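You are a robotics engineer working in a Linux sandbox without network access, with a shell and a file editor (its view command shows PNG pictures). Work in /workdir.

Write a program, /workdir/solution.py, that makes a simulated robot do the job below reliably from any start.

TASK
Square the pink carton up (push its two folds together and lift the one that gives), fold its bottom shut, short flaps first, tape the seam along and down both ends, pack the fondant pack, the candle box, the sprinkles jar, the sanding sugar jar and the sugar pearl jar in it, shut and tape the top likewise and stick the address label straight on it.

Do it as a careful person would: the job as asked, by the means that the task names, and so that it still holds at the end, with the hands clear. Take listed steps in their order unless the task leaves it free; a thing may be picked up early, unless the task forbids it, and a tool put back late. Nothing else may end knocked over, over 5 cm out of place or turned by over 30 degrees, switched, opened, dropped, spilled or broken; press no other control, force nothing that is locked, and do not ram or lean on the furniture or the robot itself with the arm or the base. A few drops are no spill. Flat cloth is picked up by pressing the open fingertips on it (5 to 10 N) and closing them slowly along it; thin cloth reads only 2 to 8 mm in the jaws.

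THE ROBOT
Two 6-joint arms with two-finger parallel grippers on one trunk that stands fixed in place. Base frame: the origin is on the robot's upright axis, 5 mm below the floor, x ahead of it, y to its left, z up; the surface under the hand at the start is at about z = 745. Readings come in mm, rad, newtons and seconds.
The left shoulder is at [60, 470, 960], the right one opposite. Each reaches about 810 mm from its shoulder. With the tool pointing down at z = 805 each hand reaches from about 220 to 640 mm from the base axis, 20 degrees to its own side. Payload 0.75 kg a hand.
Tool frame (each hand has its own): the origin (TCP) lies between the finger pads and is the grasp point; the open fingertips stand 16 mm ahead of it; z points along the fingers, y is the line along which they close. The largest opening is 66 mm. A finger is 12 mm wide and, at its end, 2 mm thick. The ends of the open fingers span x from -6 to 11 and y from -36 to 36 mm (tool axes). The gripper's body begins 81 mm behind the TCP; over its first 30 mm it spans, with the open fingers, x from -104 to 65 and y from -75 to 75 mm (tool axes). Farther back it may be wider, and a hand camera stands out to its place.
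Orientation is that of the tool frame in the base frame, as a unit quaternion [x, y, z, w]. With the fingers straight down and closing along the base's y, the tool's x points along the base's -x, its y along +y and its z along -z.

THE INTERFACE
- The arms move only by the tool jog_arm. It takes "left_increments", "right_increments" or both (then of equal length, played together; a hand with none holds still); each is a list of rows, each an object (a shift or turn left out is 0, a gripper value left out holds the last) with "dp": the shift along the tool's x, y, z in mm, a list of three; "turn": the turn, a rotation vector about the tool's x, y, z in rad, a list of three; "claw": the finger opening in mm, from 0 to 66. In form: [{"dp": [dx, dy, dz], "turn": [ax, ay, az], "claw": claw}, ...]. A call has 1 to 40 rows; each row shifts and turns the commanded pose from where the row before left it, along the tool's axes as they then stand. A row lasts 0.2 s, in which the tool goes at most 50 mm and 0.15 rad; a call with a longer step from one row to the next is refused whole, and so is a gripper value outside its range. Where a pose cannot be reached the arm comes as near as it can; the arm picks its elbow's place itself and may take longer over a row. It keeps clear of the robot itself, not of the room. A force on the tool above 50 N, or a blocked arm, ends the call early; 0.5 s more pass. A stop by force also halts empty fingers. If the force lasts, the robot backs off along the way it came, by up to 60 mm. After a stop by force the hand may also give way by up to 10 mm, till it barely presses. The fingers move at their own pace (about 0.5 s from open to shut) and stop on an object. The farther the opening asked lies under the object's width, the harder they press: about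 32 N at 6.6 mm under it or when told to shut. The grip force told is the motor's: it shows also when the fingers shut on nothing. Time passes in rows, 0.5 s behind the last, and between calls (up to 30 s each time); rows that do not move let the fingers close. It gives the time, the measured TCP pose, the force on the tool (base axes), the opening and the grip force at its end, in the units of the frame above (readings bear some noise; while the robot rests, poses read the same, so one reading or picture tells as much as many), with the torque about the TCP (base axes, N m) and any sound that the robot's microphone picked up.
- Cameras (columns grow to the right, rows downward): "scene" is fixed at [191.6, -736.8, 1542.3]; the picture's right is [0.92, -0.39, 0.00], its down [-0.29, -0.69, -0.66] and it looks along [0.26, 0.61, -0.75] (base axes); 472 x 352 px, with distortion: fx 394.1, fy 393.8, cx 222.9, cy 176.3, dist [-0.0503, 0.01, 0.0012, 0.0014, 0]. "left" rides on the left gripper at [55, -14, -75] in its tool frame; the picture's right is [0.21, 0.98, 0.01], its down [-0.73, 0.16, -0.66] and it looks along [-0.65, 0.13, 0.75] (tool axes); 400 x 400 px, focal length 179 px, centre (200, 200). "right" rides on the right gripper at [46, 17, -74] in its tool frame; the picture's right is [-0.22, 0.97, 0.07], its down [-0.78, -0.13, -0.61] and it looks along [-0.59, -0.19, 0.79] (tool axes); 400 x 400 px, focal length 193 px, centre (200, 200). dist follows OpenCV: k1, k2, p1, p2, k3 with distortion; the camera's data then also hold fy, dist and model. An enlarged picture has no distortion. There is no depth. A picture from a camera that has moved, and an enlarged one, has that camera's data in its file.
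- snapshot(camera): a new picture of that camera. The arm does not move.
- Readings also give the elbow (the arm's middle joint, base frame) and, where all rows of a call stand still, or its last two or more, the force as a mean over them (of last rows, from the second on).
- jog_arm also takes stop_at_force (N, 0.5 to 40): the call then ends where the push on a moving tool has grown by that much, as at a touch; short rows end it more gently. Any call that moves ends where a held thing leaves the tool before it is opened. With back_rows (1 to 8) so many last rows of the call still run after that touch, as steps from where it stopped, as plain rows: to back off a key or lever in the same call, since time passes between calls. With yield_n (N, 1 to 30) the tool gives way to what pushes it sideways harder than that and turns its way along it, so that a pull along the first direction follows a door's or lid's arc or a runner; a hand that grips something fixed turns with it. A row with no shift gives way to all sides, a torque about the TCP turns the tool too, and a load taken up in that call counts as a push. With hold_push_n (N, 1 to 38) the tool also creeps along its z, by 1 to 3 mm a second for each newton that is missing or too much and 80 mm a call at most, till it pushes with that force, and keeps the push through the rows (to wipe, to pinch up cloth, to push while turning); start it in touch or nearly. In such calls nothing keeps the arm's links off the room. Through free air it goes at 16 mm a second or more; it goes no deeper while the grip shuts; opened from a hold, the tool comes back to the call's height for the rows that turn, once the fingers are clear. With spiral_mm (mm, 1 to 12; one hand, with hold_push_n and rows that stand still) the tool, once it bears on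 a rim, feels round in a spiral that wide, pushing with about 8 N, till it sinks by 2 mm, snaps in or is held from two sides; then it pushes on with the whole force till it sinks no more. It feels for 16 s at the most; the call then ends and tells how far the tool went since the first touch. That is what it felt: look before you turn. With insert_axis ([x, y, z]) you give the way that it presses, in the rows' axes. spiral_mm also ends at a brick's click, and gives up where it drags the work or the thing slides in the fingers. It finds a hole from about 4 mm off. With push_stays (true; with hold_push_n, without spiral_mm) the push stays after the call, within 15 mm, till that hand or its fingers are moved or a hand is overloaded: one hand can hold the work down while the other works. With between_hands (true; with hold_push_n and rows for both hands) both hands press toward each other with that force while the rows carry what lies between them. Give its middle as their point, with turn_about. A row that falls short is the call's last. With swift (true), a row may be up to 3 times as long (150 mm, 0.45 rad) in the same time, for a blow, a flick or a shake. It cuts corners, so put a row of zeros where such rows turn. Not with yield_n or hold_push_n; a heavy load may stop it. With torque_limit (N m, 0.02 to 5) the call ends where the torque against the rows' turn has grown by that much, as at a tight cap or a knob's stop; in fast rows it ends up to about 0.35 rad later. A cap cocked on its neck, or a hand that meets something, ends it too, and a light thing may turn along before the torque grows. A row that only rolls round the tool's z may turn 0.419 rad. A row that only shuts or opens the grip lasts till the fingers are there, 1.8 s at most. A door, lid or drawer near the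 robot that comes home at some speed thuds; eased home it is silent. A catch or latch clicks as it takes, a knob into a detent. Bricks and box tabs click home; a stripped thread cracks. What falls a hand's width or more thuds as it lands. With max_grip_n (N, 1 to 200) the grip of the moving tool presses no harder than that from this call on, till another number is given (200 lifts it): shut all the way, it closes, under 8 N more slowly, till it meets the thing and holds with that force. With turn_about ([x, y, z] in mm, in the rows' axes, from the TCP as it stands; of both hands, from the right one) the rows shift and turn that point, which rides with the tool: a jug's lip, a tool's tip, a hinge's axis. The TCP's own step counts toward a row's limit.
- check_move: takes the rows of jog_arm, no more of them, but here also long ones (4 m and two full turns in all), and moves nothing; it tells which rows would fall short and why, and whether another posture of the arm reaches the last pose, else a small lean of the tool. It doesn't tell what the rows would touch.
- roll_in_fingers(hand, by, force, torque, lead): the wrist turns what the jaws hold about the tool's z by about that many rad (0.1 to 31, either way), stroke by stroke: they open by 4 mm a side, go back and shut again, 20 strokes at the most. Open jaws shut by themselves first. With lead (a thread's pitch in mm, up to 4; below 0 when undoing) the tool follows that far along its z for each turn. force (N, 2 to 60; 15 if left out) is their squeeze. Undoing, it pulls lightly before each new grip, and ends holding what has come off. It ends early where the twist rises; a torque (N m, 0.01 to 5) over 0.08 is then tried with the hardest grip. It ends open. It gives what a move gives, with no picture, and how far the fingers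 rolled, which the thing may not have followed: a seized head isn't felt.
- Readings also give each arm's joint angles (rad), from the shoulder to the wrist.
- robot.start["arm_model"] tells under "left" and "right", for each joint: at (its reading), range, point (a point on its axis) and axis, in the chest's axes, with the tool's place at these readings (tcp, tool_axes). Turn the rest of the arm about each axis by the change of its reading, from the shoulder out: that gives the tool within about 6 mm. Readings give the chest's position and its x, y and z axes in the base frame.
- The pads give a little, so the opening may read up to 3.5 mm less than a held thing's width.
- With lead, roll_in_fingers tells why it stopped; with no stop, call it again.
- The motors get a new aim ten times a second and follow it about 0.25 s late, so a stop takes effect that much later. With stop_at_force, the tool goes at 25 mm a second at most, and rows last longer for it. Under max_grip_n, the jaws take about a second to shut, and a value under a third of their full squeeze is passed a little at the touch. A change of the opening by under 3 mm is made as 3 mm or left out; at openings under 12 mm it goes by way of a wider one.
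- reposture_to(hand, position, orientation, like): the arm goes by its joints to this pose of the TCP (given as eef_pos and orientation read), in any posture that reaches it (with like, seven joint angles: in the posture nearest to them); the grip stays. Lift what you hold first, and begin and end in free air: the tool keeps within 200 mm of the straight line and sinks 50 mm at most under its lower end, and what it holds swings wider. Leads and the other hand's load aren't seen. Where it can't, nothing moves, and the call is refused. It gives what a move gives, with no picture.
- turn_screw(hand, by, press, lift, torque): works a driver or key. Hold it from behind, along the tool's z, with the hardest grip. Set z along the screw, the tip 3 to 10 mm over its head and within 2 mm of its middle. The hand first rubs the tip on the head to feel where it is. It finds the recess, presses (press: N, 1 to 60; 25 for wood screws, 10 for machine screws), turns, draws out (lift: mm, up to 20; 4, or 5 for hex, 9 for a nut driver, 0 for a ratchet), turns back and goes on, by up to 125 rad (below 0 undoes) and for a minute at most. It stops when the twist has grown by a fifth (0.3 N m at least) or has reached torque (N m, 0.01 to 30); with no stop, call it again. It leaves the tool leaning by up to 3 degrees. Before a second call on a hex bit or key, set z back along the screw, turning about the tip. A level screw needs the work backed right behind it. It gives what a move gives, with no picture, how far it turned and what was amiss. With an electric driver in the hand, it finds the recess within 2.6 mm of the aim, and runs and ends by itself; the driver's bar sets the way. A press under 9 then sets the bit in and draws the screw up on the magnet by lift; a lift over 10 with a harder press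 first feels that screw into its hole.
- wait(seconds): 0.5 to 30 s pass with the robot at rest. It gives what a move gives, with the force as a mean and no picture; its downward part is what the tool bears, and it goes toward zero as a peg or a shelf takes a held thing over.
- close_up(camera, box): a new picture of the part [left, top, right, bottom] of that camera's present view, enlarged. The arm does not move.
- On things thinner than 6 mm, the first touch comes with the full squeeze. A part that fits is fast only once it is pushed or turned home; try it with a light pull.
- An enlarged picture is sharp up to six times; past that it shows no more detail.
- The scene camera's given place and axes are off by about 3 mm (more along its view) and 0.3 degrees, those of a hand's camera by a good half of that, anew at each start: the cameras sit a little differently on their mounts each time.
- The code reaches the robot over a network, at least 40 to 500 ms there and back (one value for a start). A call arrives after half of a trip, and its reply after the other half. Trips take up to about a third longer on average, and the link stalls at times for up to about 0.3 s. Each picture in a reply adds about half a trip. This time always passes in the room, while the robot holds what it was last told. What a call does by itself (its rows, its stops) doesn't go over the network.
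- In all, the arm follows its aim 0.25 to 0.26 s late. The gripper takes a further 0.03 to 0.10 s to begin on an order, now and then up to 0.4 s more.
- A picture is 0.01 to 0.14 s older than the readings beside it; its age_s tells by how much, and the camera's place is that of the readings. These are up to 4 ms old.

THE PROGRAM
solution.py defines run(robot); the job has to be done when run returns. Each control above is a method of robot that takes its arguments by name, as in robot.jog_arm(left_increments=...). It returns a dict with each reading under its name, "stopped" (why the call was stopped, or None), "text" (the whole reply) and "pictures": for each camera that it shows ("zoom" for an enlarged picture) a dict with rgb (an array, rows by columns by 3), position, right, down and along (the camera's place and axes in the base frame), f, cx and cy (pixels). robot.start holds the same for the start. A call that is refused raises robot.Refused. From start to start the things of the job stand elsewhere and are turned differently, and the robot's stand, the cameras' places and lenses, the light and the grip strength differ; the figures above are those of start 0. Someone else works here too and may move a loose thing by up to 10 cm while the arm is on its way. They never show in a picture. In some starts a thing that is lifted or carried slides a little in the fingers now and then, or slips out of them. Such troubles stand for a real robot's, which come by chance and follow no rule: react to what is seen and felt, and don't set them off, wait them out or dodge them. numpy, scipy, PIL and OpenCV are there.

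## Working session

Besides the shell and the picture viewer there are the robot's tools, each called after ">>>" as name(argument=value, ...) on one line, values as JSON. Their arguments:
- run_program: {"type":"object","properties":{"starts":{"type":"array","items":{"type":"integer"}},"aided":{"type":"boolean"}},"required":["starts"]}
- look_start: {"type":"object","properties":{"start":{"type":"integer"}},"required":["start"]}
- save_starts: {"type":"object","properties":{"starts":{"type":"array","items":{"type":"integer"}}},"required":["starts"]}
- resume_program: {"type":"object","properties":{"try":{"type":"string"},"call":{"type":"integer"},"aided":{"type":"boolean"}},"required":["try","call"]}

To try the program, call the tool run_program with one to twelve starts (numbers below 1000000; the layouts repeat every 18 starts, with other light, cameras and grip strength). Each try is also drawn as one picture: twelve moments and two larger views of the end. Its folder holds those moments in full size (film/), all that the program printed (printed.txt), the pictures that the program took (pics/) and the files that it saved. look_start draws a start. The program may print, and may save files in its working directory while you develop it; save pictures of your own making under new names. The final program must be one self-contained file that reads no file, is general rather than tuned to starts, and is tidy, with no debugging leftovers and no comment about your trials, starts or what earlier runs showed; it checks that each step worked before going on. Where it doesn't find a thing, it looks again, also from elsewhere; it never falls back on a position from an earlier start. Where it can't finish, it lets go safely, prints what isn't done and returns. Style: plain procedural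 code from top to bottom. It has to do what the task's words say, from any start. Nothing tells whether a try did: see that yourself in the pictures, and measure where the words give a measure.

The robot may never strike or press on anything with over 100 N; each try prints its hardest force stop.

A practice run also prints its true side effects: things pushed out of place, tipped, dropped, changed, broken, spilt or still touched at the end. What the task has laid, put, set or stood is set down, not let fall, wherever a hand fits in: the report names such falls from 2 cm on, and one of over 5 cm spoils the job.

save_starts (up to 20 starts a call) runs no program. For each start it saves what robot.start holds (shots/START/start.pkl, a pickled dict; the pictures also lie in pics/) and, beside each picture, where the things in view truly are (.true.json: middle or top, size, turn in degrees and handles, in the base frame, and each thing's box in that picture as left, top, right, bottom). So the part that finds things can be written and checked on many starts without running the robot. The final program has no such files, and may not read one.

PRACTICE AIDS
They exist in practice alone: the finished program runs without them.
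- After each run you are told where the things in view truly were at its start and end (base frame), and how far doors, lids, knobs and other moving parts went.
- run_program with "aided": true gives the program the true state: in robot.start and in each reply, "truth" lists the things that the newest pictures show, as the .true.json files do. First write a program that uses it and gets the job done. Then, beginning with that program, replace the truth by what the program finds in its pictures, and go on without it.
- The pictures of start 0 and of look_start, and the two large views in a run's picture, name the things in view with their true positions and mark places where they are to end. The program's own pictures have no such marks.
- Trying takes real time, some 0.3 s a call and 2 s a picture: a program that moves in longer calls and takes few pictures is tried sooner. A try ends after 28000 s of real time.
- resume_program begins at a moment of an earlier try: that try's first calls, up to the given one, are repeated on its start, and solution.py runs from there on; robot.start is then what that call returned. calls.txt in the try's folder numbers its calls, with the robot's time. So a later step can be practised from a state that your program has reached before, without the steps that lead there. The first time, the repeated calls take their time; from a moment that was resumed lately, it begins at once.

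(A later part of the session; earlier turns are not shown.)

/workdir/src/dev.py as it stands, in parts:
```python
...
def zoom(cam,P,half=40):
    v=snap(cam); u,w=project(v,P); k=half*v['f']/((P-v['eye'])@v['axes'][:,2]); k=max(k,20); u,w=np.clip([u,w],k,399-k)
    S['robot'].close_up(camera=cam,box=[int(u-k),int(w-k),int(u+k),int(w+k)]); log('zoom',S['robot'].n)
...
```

```bash
cd /workdir && cat > tmp/ends.py <<'E'
import cv2,numpy as np,glob,sys
ims=[]
for d in sorted(glob.glob(f'/workdir/runs/{sys.argv[1]}_start*')):
    f=sorted(glob.glob(d+'/film/*'))[-1]; a=cv2.imread(f)[110:370,150:450]
    z=cv2.resize(cv2.imread(sorted(glob.glob(d+'/pics/*zoom.png'))[-1]),(260,260))
    im=np.hstack([a,z]); cv2.putText(im,d[-3:],(3,16),0,.6,(0,255,0),2); ims.append(im)
ims+=[ims[0]*0]*(-len(ims)%3)
cv2.imwrite('/workdir/tmp/a.png',np.vstack([np.hstack(ims[i:i+3]) for i in range(0,len(ims),3)]))
E
python3 tmp/ends.py 156
```

```text
(no output)
```

View /workdir/tmp/a.png

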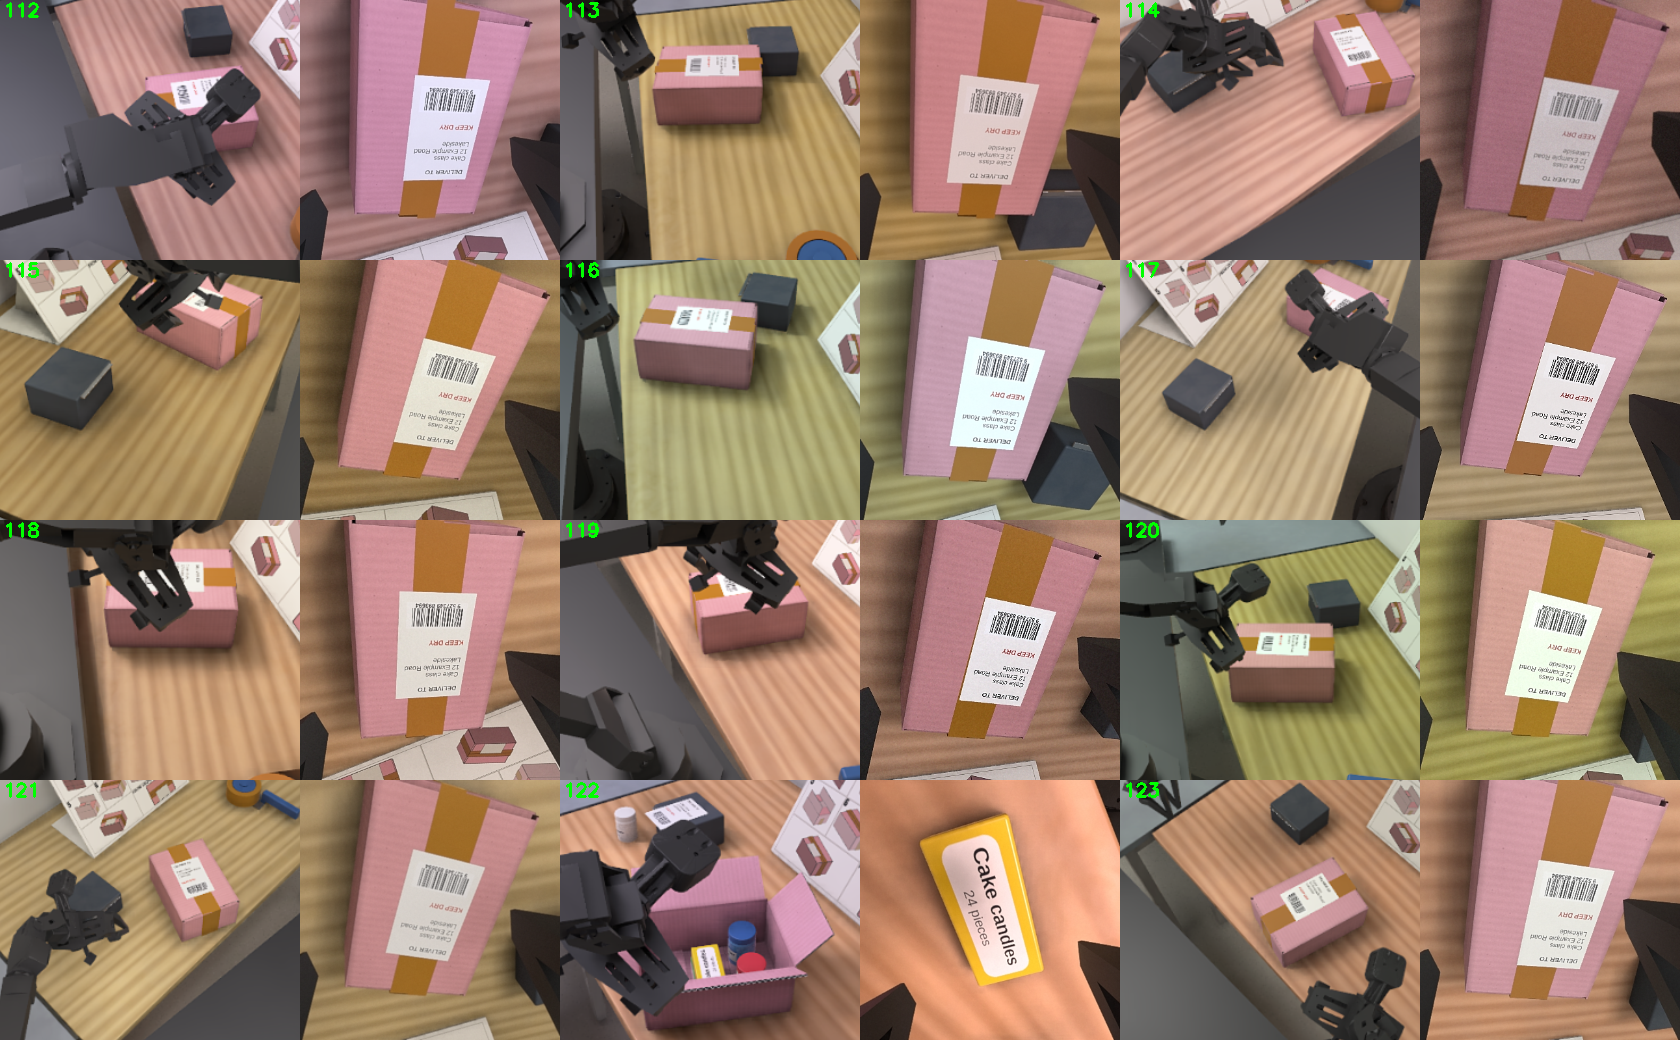

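```bash
cd /workdir && cat src/tape.py | sed -n 95,260p
```

```text
        warmer *= step / (np.linalg.norm(warmer, axis=2, keepdims=True) + 1e-6)
        warmth = cv2.GaussianBlur(view["tint"][..., 0] - view["tint"][..., 1], (0, 0), step / 2.5)
        scores = np.nansum(np.tanh((sample(warmth, at + warmer) - sample(warmth, at - warmer)) / 0.6), 1) - 0.15 * (trials ** 2).sum(1)
        best = trials[np.argsort(scores)[-100:]]
    S["slid"] = (best.mean(0) * spread)[::2]
    log(f"[{S['robot'].n}] held gun", S["slid"], 'err', held_gun()[0] - true_gun()[0], round(scores.max()))
    return (np.abs(S["slid"]) < (18, 9, 12)).all()


def held_gun():
    """The roller's place and the gun's axes in the tool frame."""
    x, z, pitch = S.get("slid", (0, 0, 0))
    return spin(vec(0, 1, 0), pitch) @ ROLLER + (x, 0, z), spin(vec(0, 1, 0), pitch) @ GUN_AXES


def gun_at(box, s, z, lean, ahead=0, up=0):
    """A way point with the gun's roller at s along the seam and z over it, and its handle leaning toward the robot.

    At the near end the gun is skewed if the forearm would else be rolled to its stop."""
    (C, a, m), (roller, axes) = box, held_gun()
    place, push = C + s * a - 2 * m + z * UP, ahead * a + up * UP
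    for skew in range(15):
        R = spin(UP, skew) @ spin(m, -lean) @ np.column_stack([-UP, a, -m]) @ axes.T
        q = joints_for("right", place - R @ roller, R, vec(0, 0, 1.5, 2.5, 1.5, 0))
        if s > 0 or q is None or abs(q[3]) < 2.965:
            break
    return way(place - R @ roller, R, push=np.r_[push, np.cross(R @ roller / 1000, push)])


def choose_work_place(height):
    """Where the carton of that height is to stand: as far ahead as the leaflet leaves room for the gun, up to a limit."""
    leaflet = S["things"]["leaflet"]
    for x in range(415, 344, -5):
        S["work"], S["yaw"] = vec(max(x, S["edge"] + 147), WORK_Y, S["table"]), np.interp(x, (345, 385), (-9, -15))
        far = gun_at((S["work"] + height * UP, heading(S["yaw"]), heading(S["yaw"] + 90)), 142, -60, -7)
        if ((leaflet["centre"] - far["p"] - GUN_POINTS @ far["R"].T) @ leaflet["axes"][:, 0]).min() > -10:
            return


def tape_wall(box, s, lean, heights, torque):
    """Roll along an end wall in short steps, while the left hand pushes the other way.

    The gun twists in the fingers, so the wrist turns on till it bears enough or the tape is heard to run off; at the
    far end the roller sinks with that. As the handle prises the fingers apart, it creeps toward a right angle with them."""
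    def roll(z, share, twist):
        point, width = gun_at(box, s, z + min(7 * twist, 16) * (s > 0), lean, -3 * np.sign(s) * share, -share), opening("right")
        point["push"][3:] += np.sign(s) * twist * box[2]
        move(right=point, left=pushing(way(), 2.5 * np.sign(s) * share * box[1] - 12 * UP), speed=30)
        S["slid"][2] += (20 - S["slid"][2]) * 0.065 * (opening("right") - width)
        _LOG.write('tw %.2f w %.1f ' % (twist, opening('right'))); rp(box)
        return "rip" in S["heard"], torque + np.sign(s) * moment("right") @ pose("right")[1][:, 2]

    twist, ran = 0, roll(heights[0], 0.4, 0)[0]
    for z in heights[1:] if ran else heights:
        ran, lack = roll(z, 1, twist)
        while not ran and lack > 0.04 and twist < 5.5:
            twist += (1 + twist / 4) * (lack + 0.06)
            ran, lack = roll(z, 1, twist)


def tape_ways(box):
    """The gun's way points at the far end, on the seam, at the near end and for the cut."""
    return [[gun_at(box, *place) for place in places] for places in (
        ((144, -31, -7), (128, 2, -7), (130, 36, -5)),
        ((100, 40, 0), (94, 28, 0), (93, 14, 0, 0, -6), (80, 14, 0, -1, -8), (40, 14, 0, -1, -9)),
        ((-95, 14, 10, -1, -9), (-112, 15, 20, -1, -2), (-138, 14, 35, -1), (-142, 0, 52, -1), (-135, -13, 58, 0, -1)),
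        ((-125, -44, 52, 2, -1), (-126, -48, 42, 2, -2), (-130, -48, 30, 2, -2), (-180, -20, 30), (-190, 60, 0)))]


def bring_gun(box):
    """Fetch the gun to the carton's far end, and take it anew if it has slid far in the fingers."""
    for attempt in range(4):
        take_gun()
        travel(right=onto("right", raised(tape_ways(box)[0][0], 30 * UP - 130 * box[2])))
        if (see_held_gun() or attempt > 1) and reaches("right", *sum(tape_ways(box), []), most=604):
            return
        return_gun()
    raise Failed("the tape gun does not stay firm in the fingers")


def roll_tape(box, torque):
    """Lay the tape up the far end, along the seam and down the near end, and cut it there."""
    _, a, m = box
    hold = pushing(way(), -12 * UP)
    far = tape_ways(box)[0]
    travel(right=raised(far[0], -30 * m))
    travel(right=far[0], speed=60)
    rp(box); mark('pre')
    tape_wall(box, 125, -7, (-33, -22, -11, 2), torque)
    far = tape_ways(box)[0]
    move(left=hold, right=far[1:], speed=40)
    for _ in range(4):
        if pose("right")[0][2] < far[-1]["p"][2] - 5:
            travel(right=far[-1], speed=40)
    rp(box)
    see_held_gun()
    for _ in range(3):      # the gun may slide in the fingers as it is set on the seam
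        pitch = S["slid"][2]
        move(right=tape_ways(box)[1][:3], speed=40); rp(box)
        see_held_gun()
        if abs(S["slid"][2] - pitch) < 2.5:
            break
    top, near = tape_ways(box)[1:3]
    move(right=top[3:], speed=40); rp(box)
    anchor = on_flap(box, "left", 90, 28, hooked(spin(UP, -70) @ a), -30, 1, 12, 66, 1)
    lift_left_hand()
    travel(left=[onto("left", raised(anchor, 60 * UP + 25 * m), anchor), raised(anchor, 12)])
    move(left=[raised(anchor, 0), anchor], speed=60); rp(box); mark('anchor')
    move(right=near, speed=50); rp(box)
    tape_wall(box, -125, 57, (-13, -22, -31, -40), torque)
    cut = tape_ways(box)[3]
    move(left=hold, right=cut, speed=50); rp(box)
    travel(left=[way(), raised(anchor, 30 * UP + 15 * m), raised(anchor, 90 * UP + 100 * m)],
           right=[way(), way(), raised(cut[-1], 50 * a - 150 * m)]); mark('cut')


def tape_is_on():
    """Look down past each end of the carton: the tape has to run along the whole seam and on down the wall."""
    C, a, m = see_carton()
    if S["standing"][[5, 7]].min() < 70:
        return False
    shares = []
    for end, beyond in ((1, 174), (-1, 196)):
        eye, tilts = C + end * beyond * a - 10 * m + 124 * UP, [aim(slant(a, pitch), x=end * a) for pitch in (90, 80, 70, 60)]
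        places = [way(eye + R @ vec(-46, 0, 74), R, 66) for R in tilts]
        travel(right=onto("right", max(places, key=lambda place: reaches("right", place, most=600))))
        view = snap("right")
        bare = likeness(view, S["pink"]["right"] + (0.1, 0), (0.2, 0.1))
        for strip in (lattice((20, 105, 18), (-10, 10, 3), (1, 0, 1)), lattice((113, 0, 1), (-10, 10, 3), (-28, -4, 13))):
            shares.append(np.mean(sample(bare, project(view, C + strip[None] @ np.array([end * a, m, UP]))) < 0.2))
        log(f"[{S['robot'].n}] wall", end, ''.join('.#'[int(b < 0.2)] for b in sample(bare, project(view, C + lattice((113, 0, 1), (0, 0, 1), (0, -100, 26))[None] @ np.array([end * a, m, UP])))[0]))
    stand_back(["right"])
    log('tape', np.round(shares, 2).tolist())
    return min(shares) > 0.8


def tape_end():
    """Tape the folded end, and go over it again with more force where the tape has not taken."""
    for again, torque in enumerate((1.12, 1.25, 1.35, 1.35)):
        try:
            if again:
                S["folds"] = vec(90, 70, 90, 70)
                fold_left_flap()
            hold_shut()
            box = carton_box()
            bring_gun(box)
            roll_tape(box, torque)
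            stand_back(["left"])
            return_gun()
        except Failed as why:
            log('RETRY', why)
            retreat()
            S["folds"] = vec(90, 70, 90, 70)
        if tape_is_on():
            return
    raise Failed("the tape does not run along the seam and down both ends")
```

```bash
cd /workdir && cat > tmp/tails.py <<'E'
import cv2,numpy as np,glob,sys,json
rows=[]
for d in sorted(glob.glob(f'/workdir/runs/{sys.argv[1]}_start*')):
    fs=sorted(glob.glob(d+'/pics/*.png'),key=lambda f:int(f.split('/')[-1].split('_')[0])); k=[(int(f.split('/')[-1].split('_')[0]),f.split('_')[-1][0]) for f in fs]
    ims=[]
    for i in range(60,len(k)-1):
        if k[i-1][1]=='s' and k[i][1]=='r' and k[i+1][1]=='r' and k[i+1][0]-k[i][0]<=4 and k[i][0]-k[i-1][0]<=4: ims+=[cv2.resize(cv2.imread(fs[j])[20:280,60:340],(215,200)) for j in (i,i+1)]
    n=len(ims); ims=(ims[:2]+ims[-2:] if n>=4 else ims+[np.zeros((200,215,3),np.uint8)]*(4-n))
    im=np.hstack(ims); cv2.putText(im,f'{d[-3:]} n{n//2}',(3,16),0,.6,(0,255,0),2); rows.append(im)
rows+=[rows[0]*0]*(len(rows)%2)
cv2.imwrite('/workdir/tmp/a.png',np.vstack([np.hstack(rows[i:i+2]) for i in range(0,len(rows),2)]))
E
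python3 tmp/tails.py 156
```

```text
(no output)
```

View /workdir/tmp/a.png

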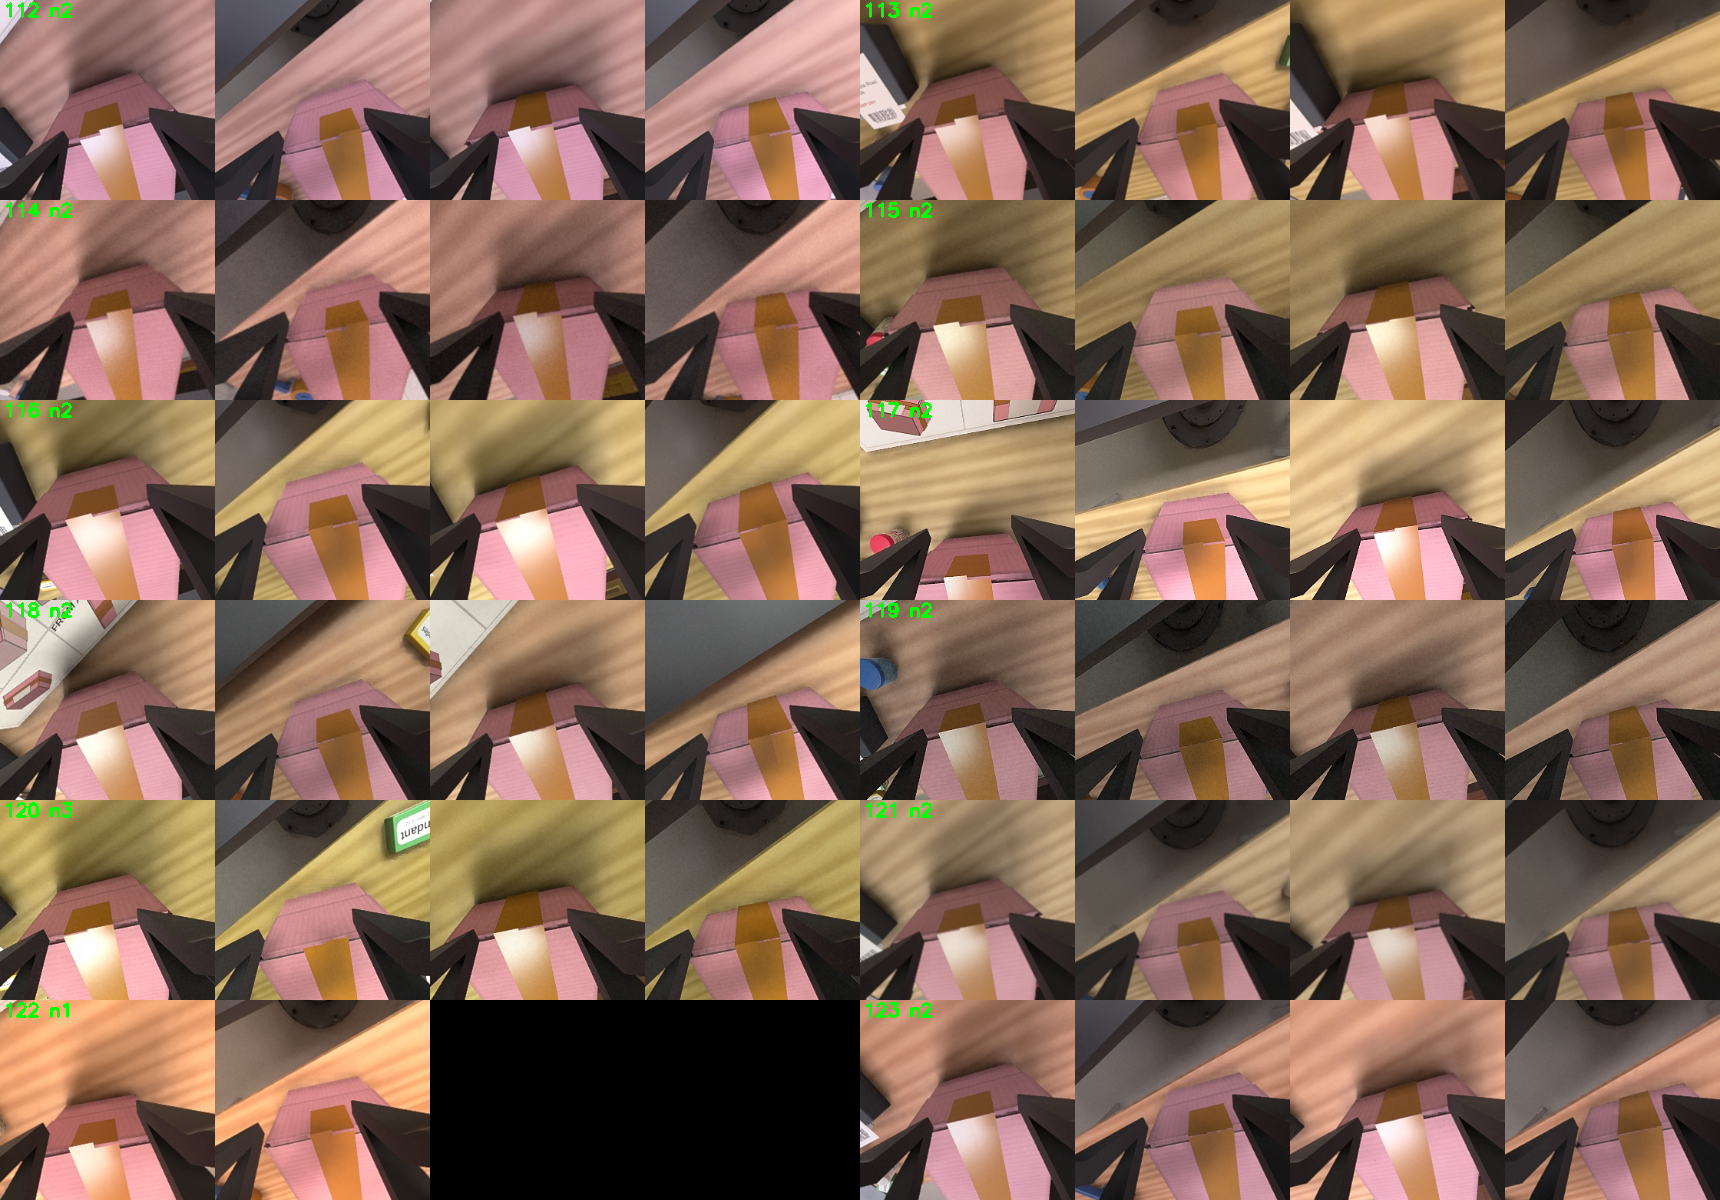

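```bash
cd /workdir && python3 strip.py && cp solution.py tmp/sol158.py && diff tmp/sol156.py solution.py
```

```text
unused globals set()
S keys used once ['gun home']
2229 lines; longest 140 ; over 140: 0
713a714
> FARTHEST = 740          # from the robot's axis: neither hand takes up the goods or the label beyond this
739c740
<              "yellow": (np.abs(red - 0.1) < 0.18) & (blue < min(wood[1] - 0.22, -0.6)),
---
>              "yellow": (np.abs(red - 0.1) < 0.18) & (blue < min(wood[1] - 0.22, -0.45)),
810c811
<         body = np.zeros((101, 101), np.uint8)
---
>         body = np.zeros((121, 121), np.uint8)
812c813
<             cv2.fillConvexPoly(body, np.int32(400 + 2 * ring @ spin(UP, yaw)[1::-1, :2].T), 1, shift=3)
---
>             cv2.fillConvexPoly(body, np.int32(480 + 2 * ring @ spin(UP, yaw)[1::-1, :2].T), 1, shift=3)
833,834c834,835
<     if name != "leaflet" and (colour == "white" or sizes):
<         allowed &= gaps(grid + 55 * UP, [S["things"]["leaflet"]]) > 25
---
>     if name not in ("leaflet", "gun") and (colour == "white" or sizes):
>         allowed &= (gaps(grid + 55 * UP, [S["things"]["leaflet"]]) > 25) & (np.linalg.norm(grid[..., :2], axis=2) < FARTHEST)
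1102a1104
>         search(name)
```

>>> run_program(starts=[124,125,126,127,128,129,130,131,132,133,134,140])

```text
start 124: the program ran to its end; ended at 1281 s after 671 calls; force stops 0; side effects: none; picture: runs/158_start124/film.png
truly, at the start (base frame, mm): pink carton middle [411.0, -195.0, 749.0], turned -95.0 degrees; fondant pack middle [431.0, 40.0, 764.0], turned -167.0 degrees; pink carton inside top [367.0, -191.0, 826.0], turned -95.0 degrees; candle box middle [553.0, 25.0, 759.0], turned 20.0 degrees; sprinkles jar middle [324.0, 0.0, 781.0], turned 46.0 degrees; sanding sugar jar middle [340.0, 153.0, 781.0], turned -125.0 degrees; sugar pearl jar middle [424.0, 273.0, 781.0], turned -120.0 degrees; address label middle [548.0, 162.0, 822.0], turned -95.0 degrees; pink carton left bottom flap middle [330.0, -152.0, 755.0], turned to 0.0 degrees (shut 90.0, open 0.0); pink carton front bottom flap middle [323.0, -187.0, 749.0], turned to 0.0 degrees (shut 90.0, open 0.0); pink carton left wall middle [414.0, -160.0, 755.0], turned to 2.0 degrees (shut 90.0, open 0.0); pink carton left top flap middle [499.0, -167.0, 755.0], turned to 0.0 degrees (shut 90.0, open 0.0); label feeder middle [574.0, 160.0, 785.0], turned -95.0 degrees; pink carton front top flap middle [500.0, -203.0, 749.0], turned to 0.0 degrees (shut 90.0, open 0.0); pink carton back bottom flap middle [309.0, -336.0, 758.0], turned to 0.0 degrees (shut 90.0, open 0.0); pink carton back wall middle [398.0, -344.0, 758.0], turned to 178.0 degrees (shut 90.0, open 0.0)
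truly, at the end (base frame, mm): pink carton middle [399.0, -250.0, 799.0], turned 161.0 degrees; address label middle [428.0, -166.0, 852.0], turned -109.0 degrees; pink carton front top flap middle [411.0, -213.0, 850.0], turned to 90.2 degrees (shut 90.0, open 0.0); pink carton right top flap middle [352.0, -152.0, 846.0], turned to 90.0 degrees (shut 90.0, open 0.0); pink carton back top flap middle [433.0, -139.0, 850.0], turned to 90.3 degrees (shut 90.0, open 0.0); pink carton back wall middle [445.0, -103.0, 799.0], turned to 91.1 degrees (shut 90.0, open 0.0); pink carton right wall middle [316.0, -141.0, 799.0], turned to 88.9 degrees (shut 90.0, open 0.0); label feeder middle [574.0, 160.0, 785.0], turned -96.0 degrees; pink carton left top flap middle [492.0, -201.0, 846.0], turned to 90.0 degrees (shut 90.0, open 0.0); pink carton left wall middle [528.0, -212.0, 799.0], turned to 88.9 degrees (shut 90.0, open 0.0)
truly, parts that move: pink carton left bottom flap turns from 90 (shut) to 0 (open) degrees: 0 at the start, -0.6 to 106.5 on the way, 89.7 at the end; pink carton front bottom flap turns from 90 (shut) to 0 (open) degrees: 0 at the start, -1 to 90.4 on the way, 90 at the end; pink carton left wall turns from 90 (shut) to 0 (open) degrees: 2 at the start, 2 to 135 on the way, 88.9 at the end; pink carton left top flap turns from 90 (shut) to 0 (open) degrees: 0 at the start, -89.7 to 108.2 on the way, 90 at the end; pink carton front top flap turns from 90 (shut) to 0 (open) degrees: 0 at the start, -98.6 to 90.3 on the way, 90.2 at the end; pink carton back bottom flap turns from 90 (shut) to 0 (open) degrees: 0 at the start, -1.9 to 90.3 on the way, 90 at the end; pink carton back wall turns from 90 (shut) to 0 (open) degrees: 178 at the start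, 45 to 178 on the way, 91.1 at the end; pink carton right bottom flap turns from 90 (shut) to 0 (open) degrees: -0 at the start, -0 to 160.5 on the way, 89.7 at the end
The carton is packed, taped and labelled.

start 125: the program ran to its end; ended at 1328 s after 728 calls; force stops 0; side effects: none; picture: runs/158_start125/film.png
truly, at the start (base frame, mm): pink carton middle [375.0, -167.0, 735.0], turned -69.0 degrees; fondant pack middle [277.0, 55.0, 749.0], turned -88.0 degrees; pink carton inside top [333.0, -182.0, 812.0], turned -69.0 degrees; candle box middle [285.0, 232.0, 746.0], turned 36.0 degrees; sprinkles jar middle [388.0, 296.0, 767.0], turned -170.0 degrees; sanding sugar jar middle [401.0, 43.0, 767.0], turned 103.0 degrees; sugar pearl jar middle [505.0, 5.0, 767.0], turned -114.0 degrees; address label middle [545.0, 165.0, 808.0], turned -98.0 degrees; pink carton left bottom flap middle [283.0, -164.0, 742.0], turned to 0.0 degrees (shut 90.0, open 0.0); pink carton left wall middle [363.0, -134.0, 742.0], turned to 2.0 degrees (shut 90.0, open 0.0); pink carton front bottom flap middle [292.0, -198.0, 735.0], turned to 0.0 degrees (shut 90.0, open 0.0); pink carton left top flap middle [442.0, -104.0, 742.0], turned to 0.0 degrees (shut 90.0, open 0.0); pink carton front top flap middle [458.0, -135.0, 735.0], turned to 0.0 degrees (shut 90.0, open 0.0); label feeder middle [570.0, 161.0, 771.0], turned -98.0 degrees; pink carton back bottom flap middle [345.0, -338.0, 744.0], turned to 0.0 degrees (shut 90.0, open 0.0); pink carton back wall middle [428.0, -307.0, 744.0], turned to 178.0 degrees (shut 90.0, open 0.0)
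truly, at the end (base frame, mm): pink carton middle [394.0, -244.0, 786.0], turned 164.0 degrees; address label middle [434.0, -161.0, 838.0], turned -105.0 degrees; pink carton front top flap middle [404.0, -207.0, 836.0], turned to 90.2 degrees (shut 90.0, open 0.0); pink carton right top flap middle [347.0, -152.0, 832.0], turned to 90.0 degrees (shut 90.0, open 0.0); pink carton back top flap middle [432.0, -135.0, 836.0], turned to 90.3 degrees (shut 90.0, open 0.0); pink carton back wall middle [443.0, -98.0, 786.0], turned to 87.6 degrees (shut 90.0, open 0.0); label feeder middle [570.0, 161.0, 771.0], turned -98.0 degrees; pink carton right wall middle [311.0, -140.0, 786.0], turned to 92.4 degrees (shut 90.0, open 0.0); pink carton left top flap middle [489.0, -190.0, 832.0], turned to 90.0 degrees (shut 90.0, open 0.0); blue tape gun middle [469.0, -557.0, 762.0], turned -21.0 degrees; pink carton left wall middle [526.0, -202.0, 786.0], turned to 92.4 degrees (shut 90.0, open 0.0)
truly, parts that move: pink carton left bottom flap turns from 90 (shut) to 0 (open) degrees: 0 at the start, -2.4 to 105.6 on the way, 89.7 at the end; pink carton left wall turns from 90 (shut) to 0 (open) degrees: 2 at the start, 2 to 135 on the way, 92.4 at the end; pink carton front bottom flap turns from 90 (shut) to 0 (open) degrees: 0 at the start, -1.4 to 90.3 on the way, 90 at the end; pink carton left top flap turns from 90 (shut) to 0 (open) degrees: 0 at the start, -96.6 to 108.8 on the way, 90 at the end; pink carton front top flap turns from 90 (shut) to 0 (open) degrees: 0 at the start, -99.6 to 90.3 on the way, 90.2 at the end; pink carton back bottom flap turns from 90 (shut) to 0 (open) degrees: 0 at the start, -2 to 90.3 on the way, 90 at the end; pink carton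 back wall turns from 90 (shut) to 0 (open) degrees: 178 at the start, 45 to 178 on the way, 87.6 at the end; pink carton back top flap turns from 90 (shut) to 0 (open) degrees: 0 at the start, -102.4 to 90.3 on the way, 90.3 at the end
The carton is packed, taped and labelled.

start 126: the program ran to its end; ended at 1256 s after 647 calls; force stops 0; side effects: none; picture: runs/158_start126/film.png
truly, at the start (base frame, mm): fondant pack middle [335.0, 125.0, 762.0], turned 91.0 degrees; pink carton inside top [444.0, -167.0, 823.0], turned -100.0 degrees; candle box middle [331.0, 8.0, 757.0], turned -79.0 degrees; sprinkles jar middle [350.0, 213.0, 781.0], turned 161.0 degrees; sanding sugar jar middle [493.0, 210.0, 781.0], turned -149.0 degrees; sugar pearl jar middle [492.0, -29.0, 781.0], turned 38.0 degrees; address label middle [577.0, 89.0, 820.0], turned -91.0 degrees; pink carton left bottom flap middle [411.0, -125.0, 753.0], turned to 0.0 degrees (shut 90.0, open 0.0); pink carton front bottom flap middle [401.0, -159.0, 747.0], turned to 0.0 degrees (shut 90.0, open 0.0); pink carton back bottom flap middle [374.0, -307.0, 756.0], turned to 0.0 degrees (shut 90.0, open 0.0); pink carton left wall middle [494.0, -140.0, 753.0], turned to 2.0 degrees (shut 90.0, open 0.0); label feeder middle [603.0, 88.0, 782.0], turned -91.0 degrees; pink carton right bottom flap middle [372.0, -342.0, 749.0], turned to -0.0 degrees (shut 90.0, open 0.0); pink carton back wall middle [462.0, -322.0, 756.0], turned to 178.0 degrees (shut 90.0, open 0.0); pink carton left top flap middle [578.0, -155.0, 753.0], turned to 0.0 degrees (shut 90.0, open 0.0); pink carton right wall middle [456.0, -357.0, 749.0], turned to 2.0 degrees (shut 90.0, open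 0.0)
truly, at the end (base frame, mm): pink carton middle [399.0, -239.0, 797.0], turned 166.0 degrees; address label middle [432.0, -147.0, 850.0], turned -102.0 degrees; pink carton front top flap middle [408.0, -201.0, 848.0], turned to 90.2 degrees (shut 90.0, open 0.0); pink carton right top flap middle [347.0, -148.0, 844.0], turned to 90.0 degrees (shut 90.0, open 0.0); pink carton back top flap middle [429.0, -127.0, 848.0], turned to 90.3 degrees (shut 90.0, open 0.0); pink carton back wall middle [438.0, -90.0, 797.0], turned to 89.1 degrees (shut 90.0, open 0.0); pink carton right wall middle [310.0, -138.0, 797.0], turned to 90.9 degrees (shut 90.0, open 0.0); pink carton left top flap middle [490.0, -181.0, 844.0], turned to 90.0 degrees (shut 90.0, open 0.0); label feeder middle [603.0, 88.0, 782.0], turned -91.0 degrees; pink carton left wall middle [527.0, -190.0, 797.0], turned to 90.9 degrees (shut 90.0, open 0.0); blue tape gun middle [492.0, -597.0, 774.0], turned 42.0 degrees
truly, parts that move: pink carton left bottom flap turns from 90 (shut) to 0 (open) degrees: 0 at the start, -2.2 to 105.9 on the way, 89.7 at the end; pink carton front bottom flap turns from 90 (shut) to 0 (open) degrees: 0 at the start, -0.1 to 90.4 on the way, 90 at the end; pink carton back bottom flap turns from 90 (shut) to 0 (open) degrees: 0 at the start, -1.3 to 90.3 on the way, 90 at the end; pink carton left wall turns from 90 (shut) to 0 (open) degrees: 2 at the start, 2 to 135 on the way, 90.9 at the end; pink carton right bottom flap turns from 90 (shut) to 0 (open) degrees: -0 at the start, -0 to 158.8 on the way, 89.7 at the end; pink carton back wall turns from 90 (shut) to 0 (open) degrees: 178 at the start, 45 to 178 on the way, 89.1 at the end; pink carton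 left top flap turns from 90 (shut) to 0 (open) degrees: 0 at the start, -91 to 105.5 on the way, 90 at the end; pink carton right wall turns from 90 (shut) to 0 (open) degrees: 2 at the start, 2 to 135 on the way, 90.9 at the end
The carton is packed, taped and labelled.

start 127: the program ran to its end; ended at 1284 s after 786 calls; force stops 0; side effects: none; picture: runs/158_start127/film.png
truly, at the start (base frame, mm): pink carton middle [431.0, -185.0, 736.0], turned -88.0 degrees; fondant pack middle [353.0, 140.0, 750.0], turned -71.0 degrees; pink carton inside top [387.0, -186.0, 812.0], turned -88.0 degrees; candle box middle [511.0, 8.0, 747.0], turned 154.0 degrees; sprinkles jar middle [305.0, -38.0, 768.0], turned 50.0 degrees; sanding sugar jar middle [304.0, 281.0, 768.0], turned -28.0 degrees; sugar pearl jar middle [390.0, 57.0, 768.0], turned 79.0 degrees; address label middle [454.0, 171.0, 809.0], turned -67.0 degrees; pink carton left bottom flap middle [345.0, -153.0, 742.0], turned to 0.0 degrees (shut 90.0, open 0.0); pink carton front bottom flap middle [343.0, -188.0, 736.0], turned to 0.0 degrees (shut 90.0, open 0.0); pink carton left wall middle [430.0, -150.0, 742.0], turned to 2.0 degrees (shut 90.0, open 0.0); label feeder middle [478.0, 181.0, 771.0], turned -67.0 degrees; pink carton left top flap middle [515.0, -146.0, 742.0], turned to 0.0 degrees (shut 90.0, open 0.0); pink carton back bottom flap middle [348.0, -338.0, 745.0], turned to 0.0 degrees (shut 90.0, open 0.0); pink carton front top flap middle [520.0, -181.0, 736.0], turned to 0.0 degrees (shut 90.0, open 0.0); pink carton back wall middle [437.0, -335.0, 745.0], turned to 178.0 degrees (shut 90.0, open 0.0)
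truly, at the end (base frame, mm): pink carton middle [398.0, -243.0, 786.0], turned 164.0 degrees; address label middle [429.0, -158.0, 839.0], turned -106.0 degrees; label feeder middle [478.0, 181.0, 771.0], turned -67.0 degrees; pink carton front top flap middle [409.0, -207.0, 837.0], turned to 90.2 degrees (shut 90.0, open 0.0); pink carton right top flap middle [351.0, -151.0, 833.0], turned to 90.0 degrees (shut 90.0, open 0.0); pink carton back top flap middle [435.0, -134.0, 837.0], turned to 90.3 degrees (shut 90.0, open 0.0); pink carton back wall middle [446.0, -97.0, 786.0], turned to 88.0 degrees (shut 90.0, open 0.0); pink carton right wall middle [314.0, -139.0, 786.0], turned to 92.0 degrees (shut 90.0, open 0.0); pink carton left top flap middle [493.0, -189.0, 833.0], turned to 90.0 degrees (shut 90.0, open 0.0); pink carton left wall middle [529.0, -201.0, 786.0], turned to 92.0 degrees (shut 90.0, open 0.0)
truly, parts that move: pink carton left bottom flap turns from 90 (shut) to 0 (open) degrees: 0 at the start, -0.6 to 105 on the way, 89.7 at the end; pink carton front bottom flap turns from 90 (shut) to 0 (open) degrees: 0 at the start, -0.5 to 90.3 on the way, 90 at the end; pink carton left wall turns from 90 (shut) to 0 (open) degrees: 2 at the start, 2 to 135 on the way, 92 at the end; pink carton left top flap turns from 90 (shut) to 0 (open) degrees: 0 at the start, -95.1 to 107.3 on the way, 90 at the end; pink carton back bottom flap turns from 90 (shut) to 0 (open) degrees: 0 at the start, 0 to 90.3 on the way, 90 at the end; pink carton front top flap turns from 90 (shut) to 0 (open) degrees: 0 at the start, -100.4 to 90.3 on the way, 90.2 at the end; pink carton back wall turns from 90 (shut) to 0 (open) degrees: 178 at the start,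 45 to 178 on the way, 88 at the end; pink carton back top flap turns from 90 (shut) to 0 (open) degrees: 0 at the start, -108.1 to 90.3 on the way, 90.3 at the end
The carton is packed, taped and labelled.

start 128: the program ran to its end; ended at 1177 s after 623 calls; force stops 0; side effects: none; picture: runs/158_start128/film.png
truly, at the start (base frame, mm): pink carton middle [353.0, -135.0, 741.0], turned -96.0 degrees; fondant pack middle [385.0, 251.0, 756.0], turned -107.0 degrees; pink carton inside top [309.0, -130.0, 818.0], turned -96.0 degrees; candle box middle [335.0, 92.0, 752.0], turned -175.0 degrees; sprinkles jar middle [455.0, 344.0, 773.0], turned 17.0 degrees; sanding sugar jar middle [473.0, 227.0, 773.0], turned 97.0 degrees; sugar pearl jar middle [448.0, 120.0, 773.0], turned -7.0 degrees; address label middle [573.0, 160.0, 815.0], turned -107.0 degrees; pink carton left wall middle [357.0, -100.0, 748.0], turned to 2.0 degrees (shut 90.0, open 0.0); pink carton left bottom flap middle [272.0, -91.0, 748.0], turned to 0.0 degrees (shut 90.0, open 0.0); pink carton front bottom flap middle [265.0, -126.0, 741.0], turned to 0.0 degrees (shut 90.0, open 0.0); pink carton left top flap middle [441.0, -108.0, 748.0], turned to 0.0 degrees (shut 90.0, open 0.0); pink carton front top flap middle [442.0, -144.0, 741.0], turned to 0.0 degrees (shut 90.0, open 0.0); pink carton back wall middle [339.0, -284.0, 751.0], turned to 178.0 degrees (shut 90.0, open 0.0); pink carton back bottom flap middle [250.0, -275.0, 751.0], turned to 0.0 degrees (shut 90.0, open 0.0); pink carton back top flap middle [427.0, -293.0, 751.0], turned to 0.0 degrees (shut 90.0, open 0.0)
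truly, at the end (base frame, mm): pink carton middle [391.0, -243.0, 792.0], turned 164.0 degrees; address label middle [424.0, -160.0, 845.0], turned -105.0 degrees; pink carton front top flap middle [401.0, -207.0, 843.0], turned to 90.2 degrees (shut 90.0, open 0.0); pink carton right top flap middle [343.0, -150.0, 839.0], turned to 90.0 degrees (shut 90.0, open 0.0); pink carton back top flap middle [426.0, -134.0, 843.0], turned to 90.3 degrees (shut 90.0, open 0.0); pink carton back wall middle [437.0, -97.0, 792.0], turned to 88.8 degrees (shut 90.0, open 0.0); pink carton right wall middle [307.0, -139.0, 792.0], turned to 91.2 degrees (shut 90.0, open 0.0); pink carton left top flap middle [485.0, -190.0, 839.0], turned to 90.0 degrees (shut 90.0, open 0.0); label feeder middle [598.0, 152.0, 777.0], turned -107.0 degrees; blue tape gun middle [468.0, -515.0, 769.0], turned -41.0 degrees; pink carton left wall middle [521.0, -202.0, 792.0], turned to 91.2 degrees (shut 90.0, open 0.0)
truly, parts that move: pink carton left wall turns from 90 (shut) to 0 (open) degrees: 2 at the start, 2 to 135 on the way, 91.2 at the end; pink carton left bottom flap turns from 90 (shut) to 0 (open) degrees: 0 at the start, -0.2 to 107.4 on the way, 89.7 at the end; pink carton front bottom flap turns from 90 (shut) to 0 (open) degrees: 0 at the start, -1.4 to 90.3 on the way, 90 at the end; pink carton left top flap turns from 90 (shut) to 0 (open) degrees: 0 at the start, -94.4 to 107.8 on the way, 90 at the end; pink carton front top flap turns from 90 (shut) to 0 (open) degrees: 0 at the start, -99 to 90.3 on the way, 90.2 at the end; pink carton back wall turns from 90 (shut) to 0 (open) degrees: 178 at the start, 45 to 178 on the way, 88.8 at the end; pink carton back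 bottom flap turns from 90 (shut) to 0 (open) degrees: 0 at the start, -3.8 to 90.3 on the way, 90 at the end; pink carton back top flap turns from 90 (shut) to 0 (open) degrees: 0 at the start, -107.9 to 90.3 on the way, 90.3 at the end
The carton is packed, taped and labelled.

start 129: the program ran to its end; ended at 2655 s after 1550 calls; force stops 0; side effects: order pearls was dropped, not set down; sugar pearl jar was let fall 6 cm into its place; picture: runs/158_start129/film.png
truly, at the start (base frame, mm): pink carton middle [387.0, -174.0, 737.0], turned -60.0 degrees; fondant pack middle [299.0, 43.0, 752.0], turned 70.0 degrees; pink carton inside top [348.0, -196.0, 814.0], turned -60.0 degrees; candle box middle [336.0, 198.0, 748.0], turned -94.0 degrees; sprinkles jar middle [394.0, 181.0, 772.0], turned 176.0 degrees; sanding sugar jar middle [403.0, 18.0, 772.0], turned 20.0 degrees; sugar pearl jar middle [532.0, -29.0, 772.0], turned 3.0 degrees; address label middle [538.0, 110.0, 811.0], turned -71.0 degrees; pink carton left bottom flap middle [296.0, -186.0, 744.0], turned to 0.0 degrees (shut 90.0, open 0.0); pink carton left wall middle [369.0, -143.0, 744.0], turned to 2.0 degrees (shut 90.0, open 0.0); pink carton front bottom flap middle [310.0, -218.0, 737.0], turned to 0.0 degrees (shut 90.0, open 0.0); pink carton left top flap middle [443.0, -101.0, 744.0], turned to 0.0 degrees (shut 90.0, open 0.0); pink carton front top flap middle [464.0, -129.0, 737.0], turned to 0.0 degrees (shut 90.0, open 0.0); pink carton back bottom flap middle [385.0, -348.0, 747.0], turned to 0.0 degrees (shut 90.0, open 0.0); pink carton back wall middle [462.0, -304.0, 747.0], turned to 178.0 degrees (shut 90.0, open 0.0); pink carton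 back top flap middle [539.0, -259.0, 747.0], turned to 0.0 degrees (shut 90.0, open 0.0)
truly, at the end (base frame, mm): pink carton middle [399.0, -298.0, 788.0], turned 165.0 degrees; fondant pack middle [414.0, -234.0, 755.0], turned -103.0 degrees; pink carton inside top [419.0, -224.0, 743.0], turned 165.0 degrees; candle box middle [418.0, -232.0, 784.0], turned 76.0 degrees; sprinkles jar middle [472.0, -268.0, 779.0], turned 159.0 degrees; sanding sugar jar middle [488.0, -205.0, 779.0], turned -127.0 degrees; sugar pearl jar middle [312.0, -50.0, 758.0], turned -4.0 degrees; address label middle [538.0, 110.0, 811.0], turned -71.0 degrees; pink carton front top flap middle [392.0, -327.0, 863.0], turned to -50.7 degrees (shut 90.0, open 0.0); pink carton right top flap middle [284.0, -188.0, 862.0], turned to -45.0 degrees (shut 90.0, open 0.0); pink carton right wall middle [310.0, -195.0, 788.0], turned to 88.9 degrees (shut 90.0, open 0.0); pink carton right bottom flap middle [347.0, -204.0, 741.0], turned to 89.8 degrees (shut 90.0, open 0.0); pink carton front bottom flap middle [409.0, -261.0, 738.0], turned to 90.1 degrees (shut 90.0, open 0.0); pink carton left top flap middle [552.0, -259.0, 862.0], turned to -44.9 degrees (shut 90.0, open 0.0); pink carton back top flap middle [444.0, -120.0, 862.0], turned to -52.9 degrees (shut 90.0, open 0.0); pink carton back wall middle [436.0, -149.0, 788.0], turned to 91.1 degrees (shut 90.0, open 0.0)
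truly, parts that move: pink carton left bottom flap turns from 90 (shut) to 0 (open) degrees: 0 at the start, -0.5 to 106.8 on the way, 89.8 at the end; pink carton left wall turns from 90 (shut) to 0 (open) degrees: 2 at the start, 2 to 135 on the way, 88.9 at the end; pink carton front bottom flap turns from 90 (shut) to 0 (open) degrees: 0 at the start, -1.4 to 90.3 on the way, 90.1 at the end; pink carton left top flap turns from 90 (shut) to 0 (open) degrees: 0 at the start, -91.2 to 0 on the way, -44.9 at the end; pink carton front top flap turns from 90 (shut) to 0 (open) degrees: 0 at the start, -101.4 to 6.4 on the way, -50.7 at the end; pink carton back bottom flap turns from 90 (shut) to 0 (open) degrees: 0 at the start, -0.1 to 90.3 on the way, 90.1 at the end; pink carton back wall turns from 90 (shut) to 0 (open) degrees: 178 at the start, 45 to 178 on the way, 91.1 at the end; pink carton back top flap turns from 90 (shut) to 0 (open) degrees: 0 at the start, -104.7 to 3.6 on the way, -52.9 at the end
Stopped: the white jar could not be packed. Not done: packing the goods, folding its top, taping its top, sticking the label on.

start 130: the program ran to its end; ended at 1272 s after 681 calls; force stops 0; side effects: none; picture: runs/158_start130/film.png
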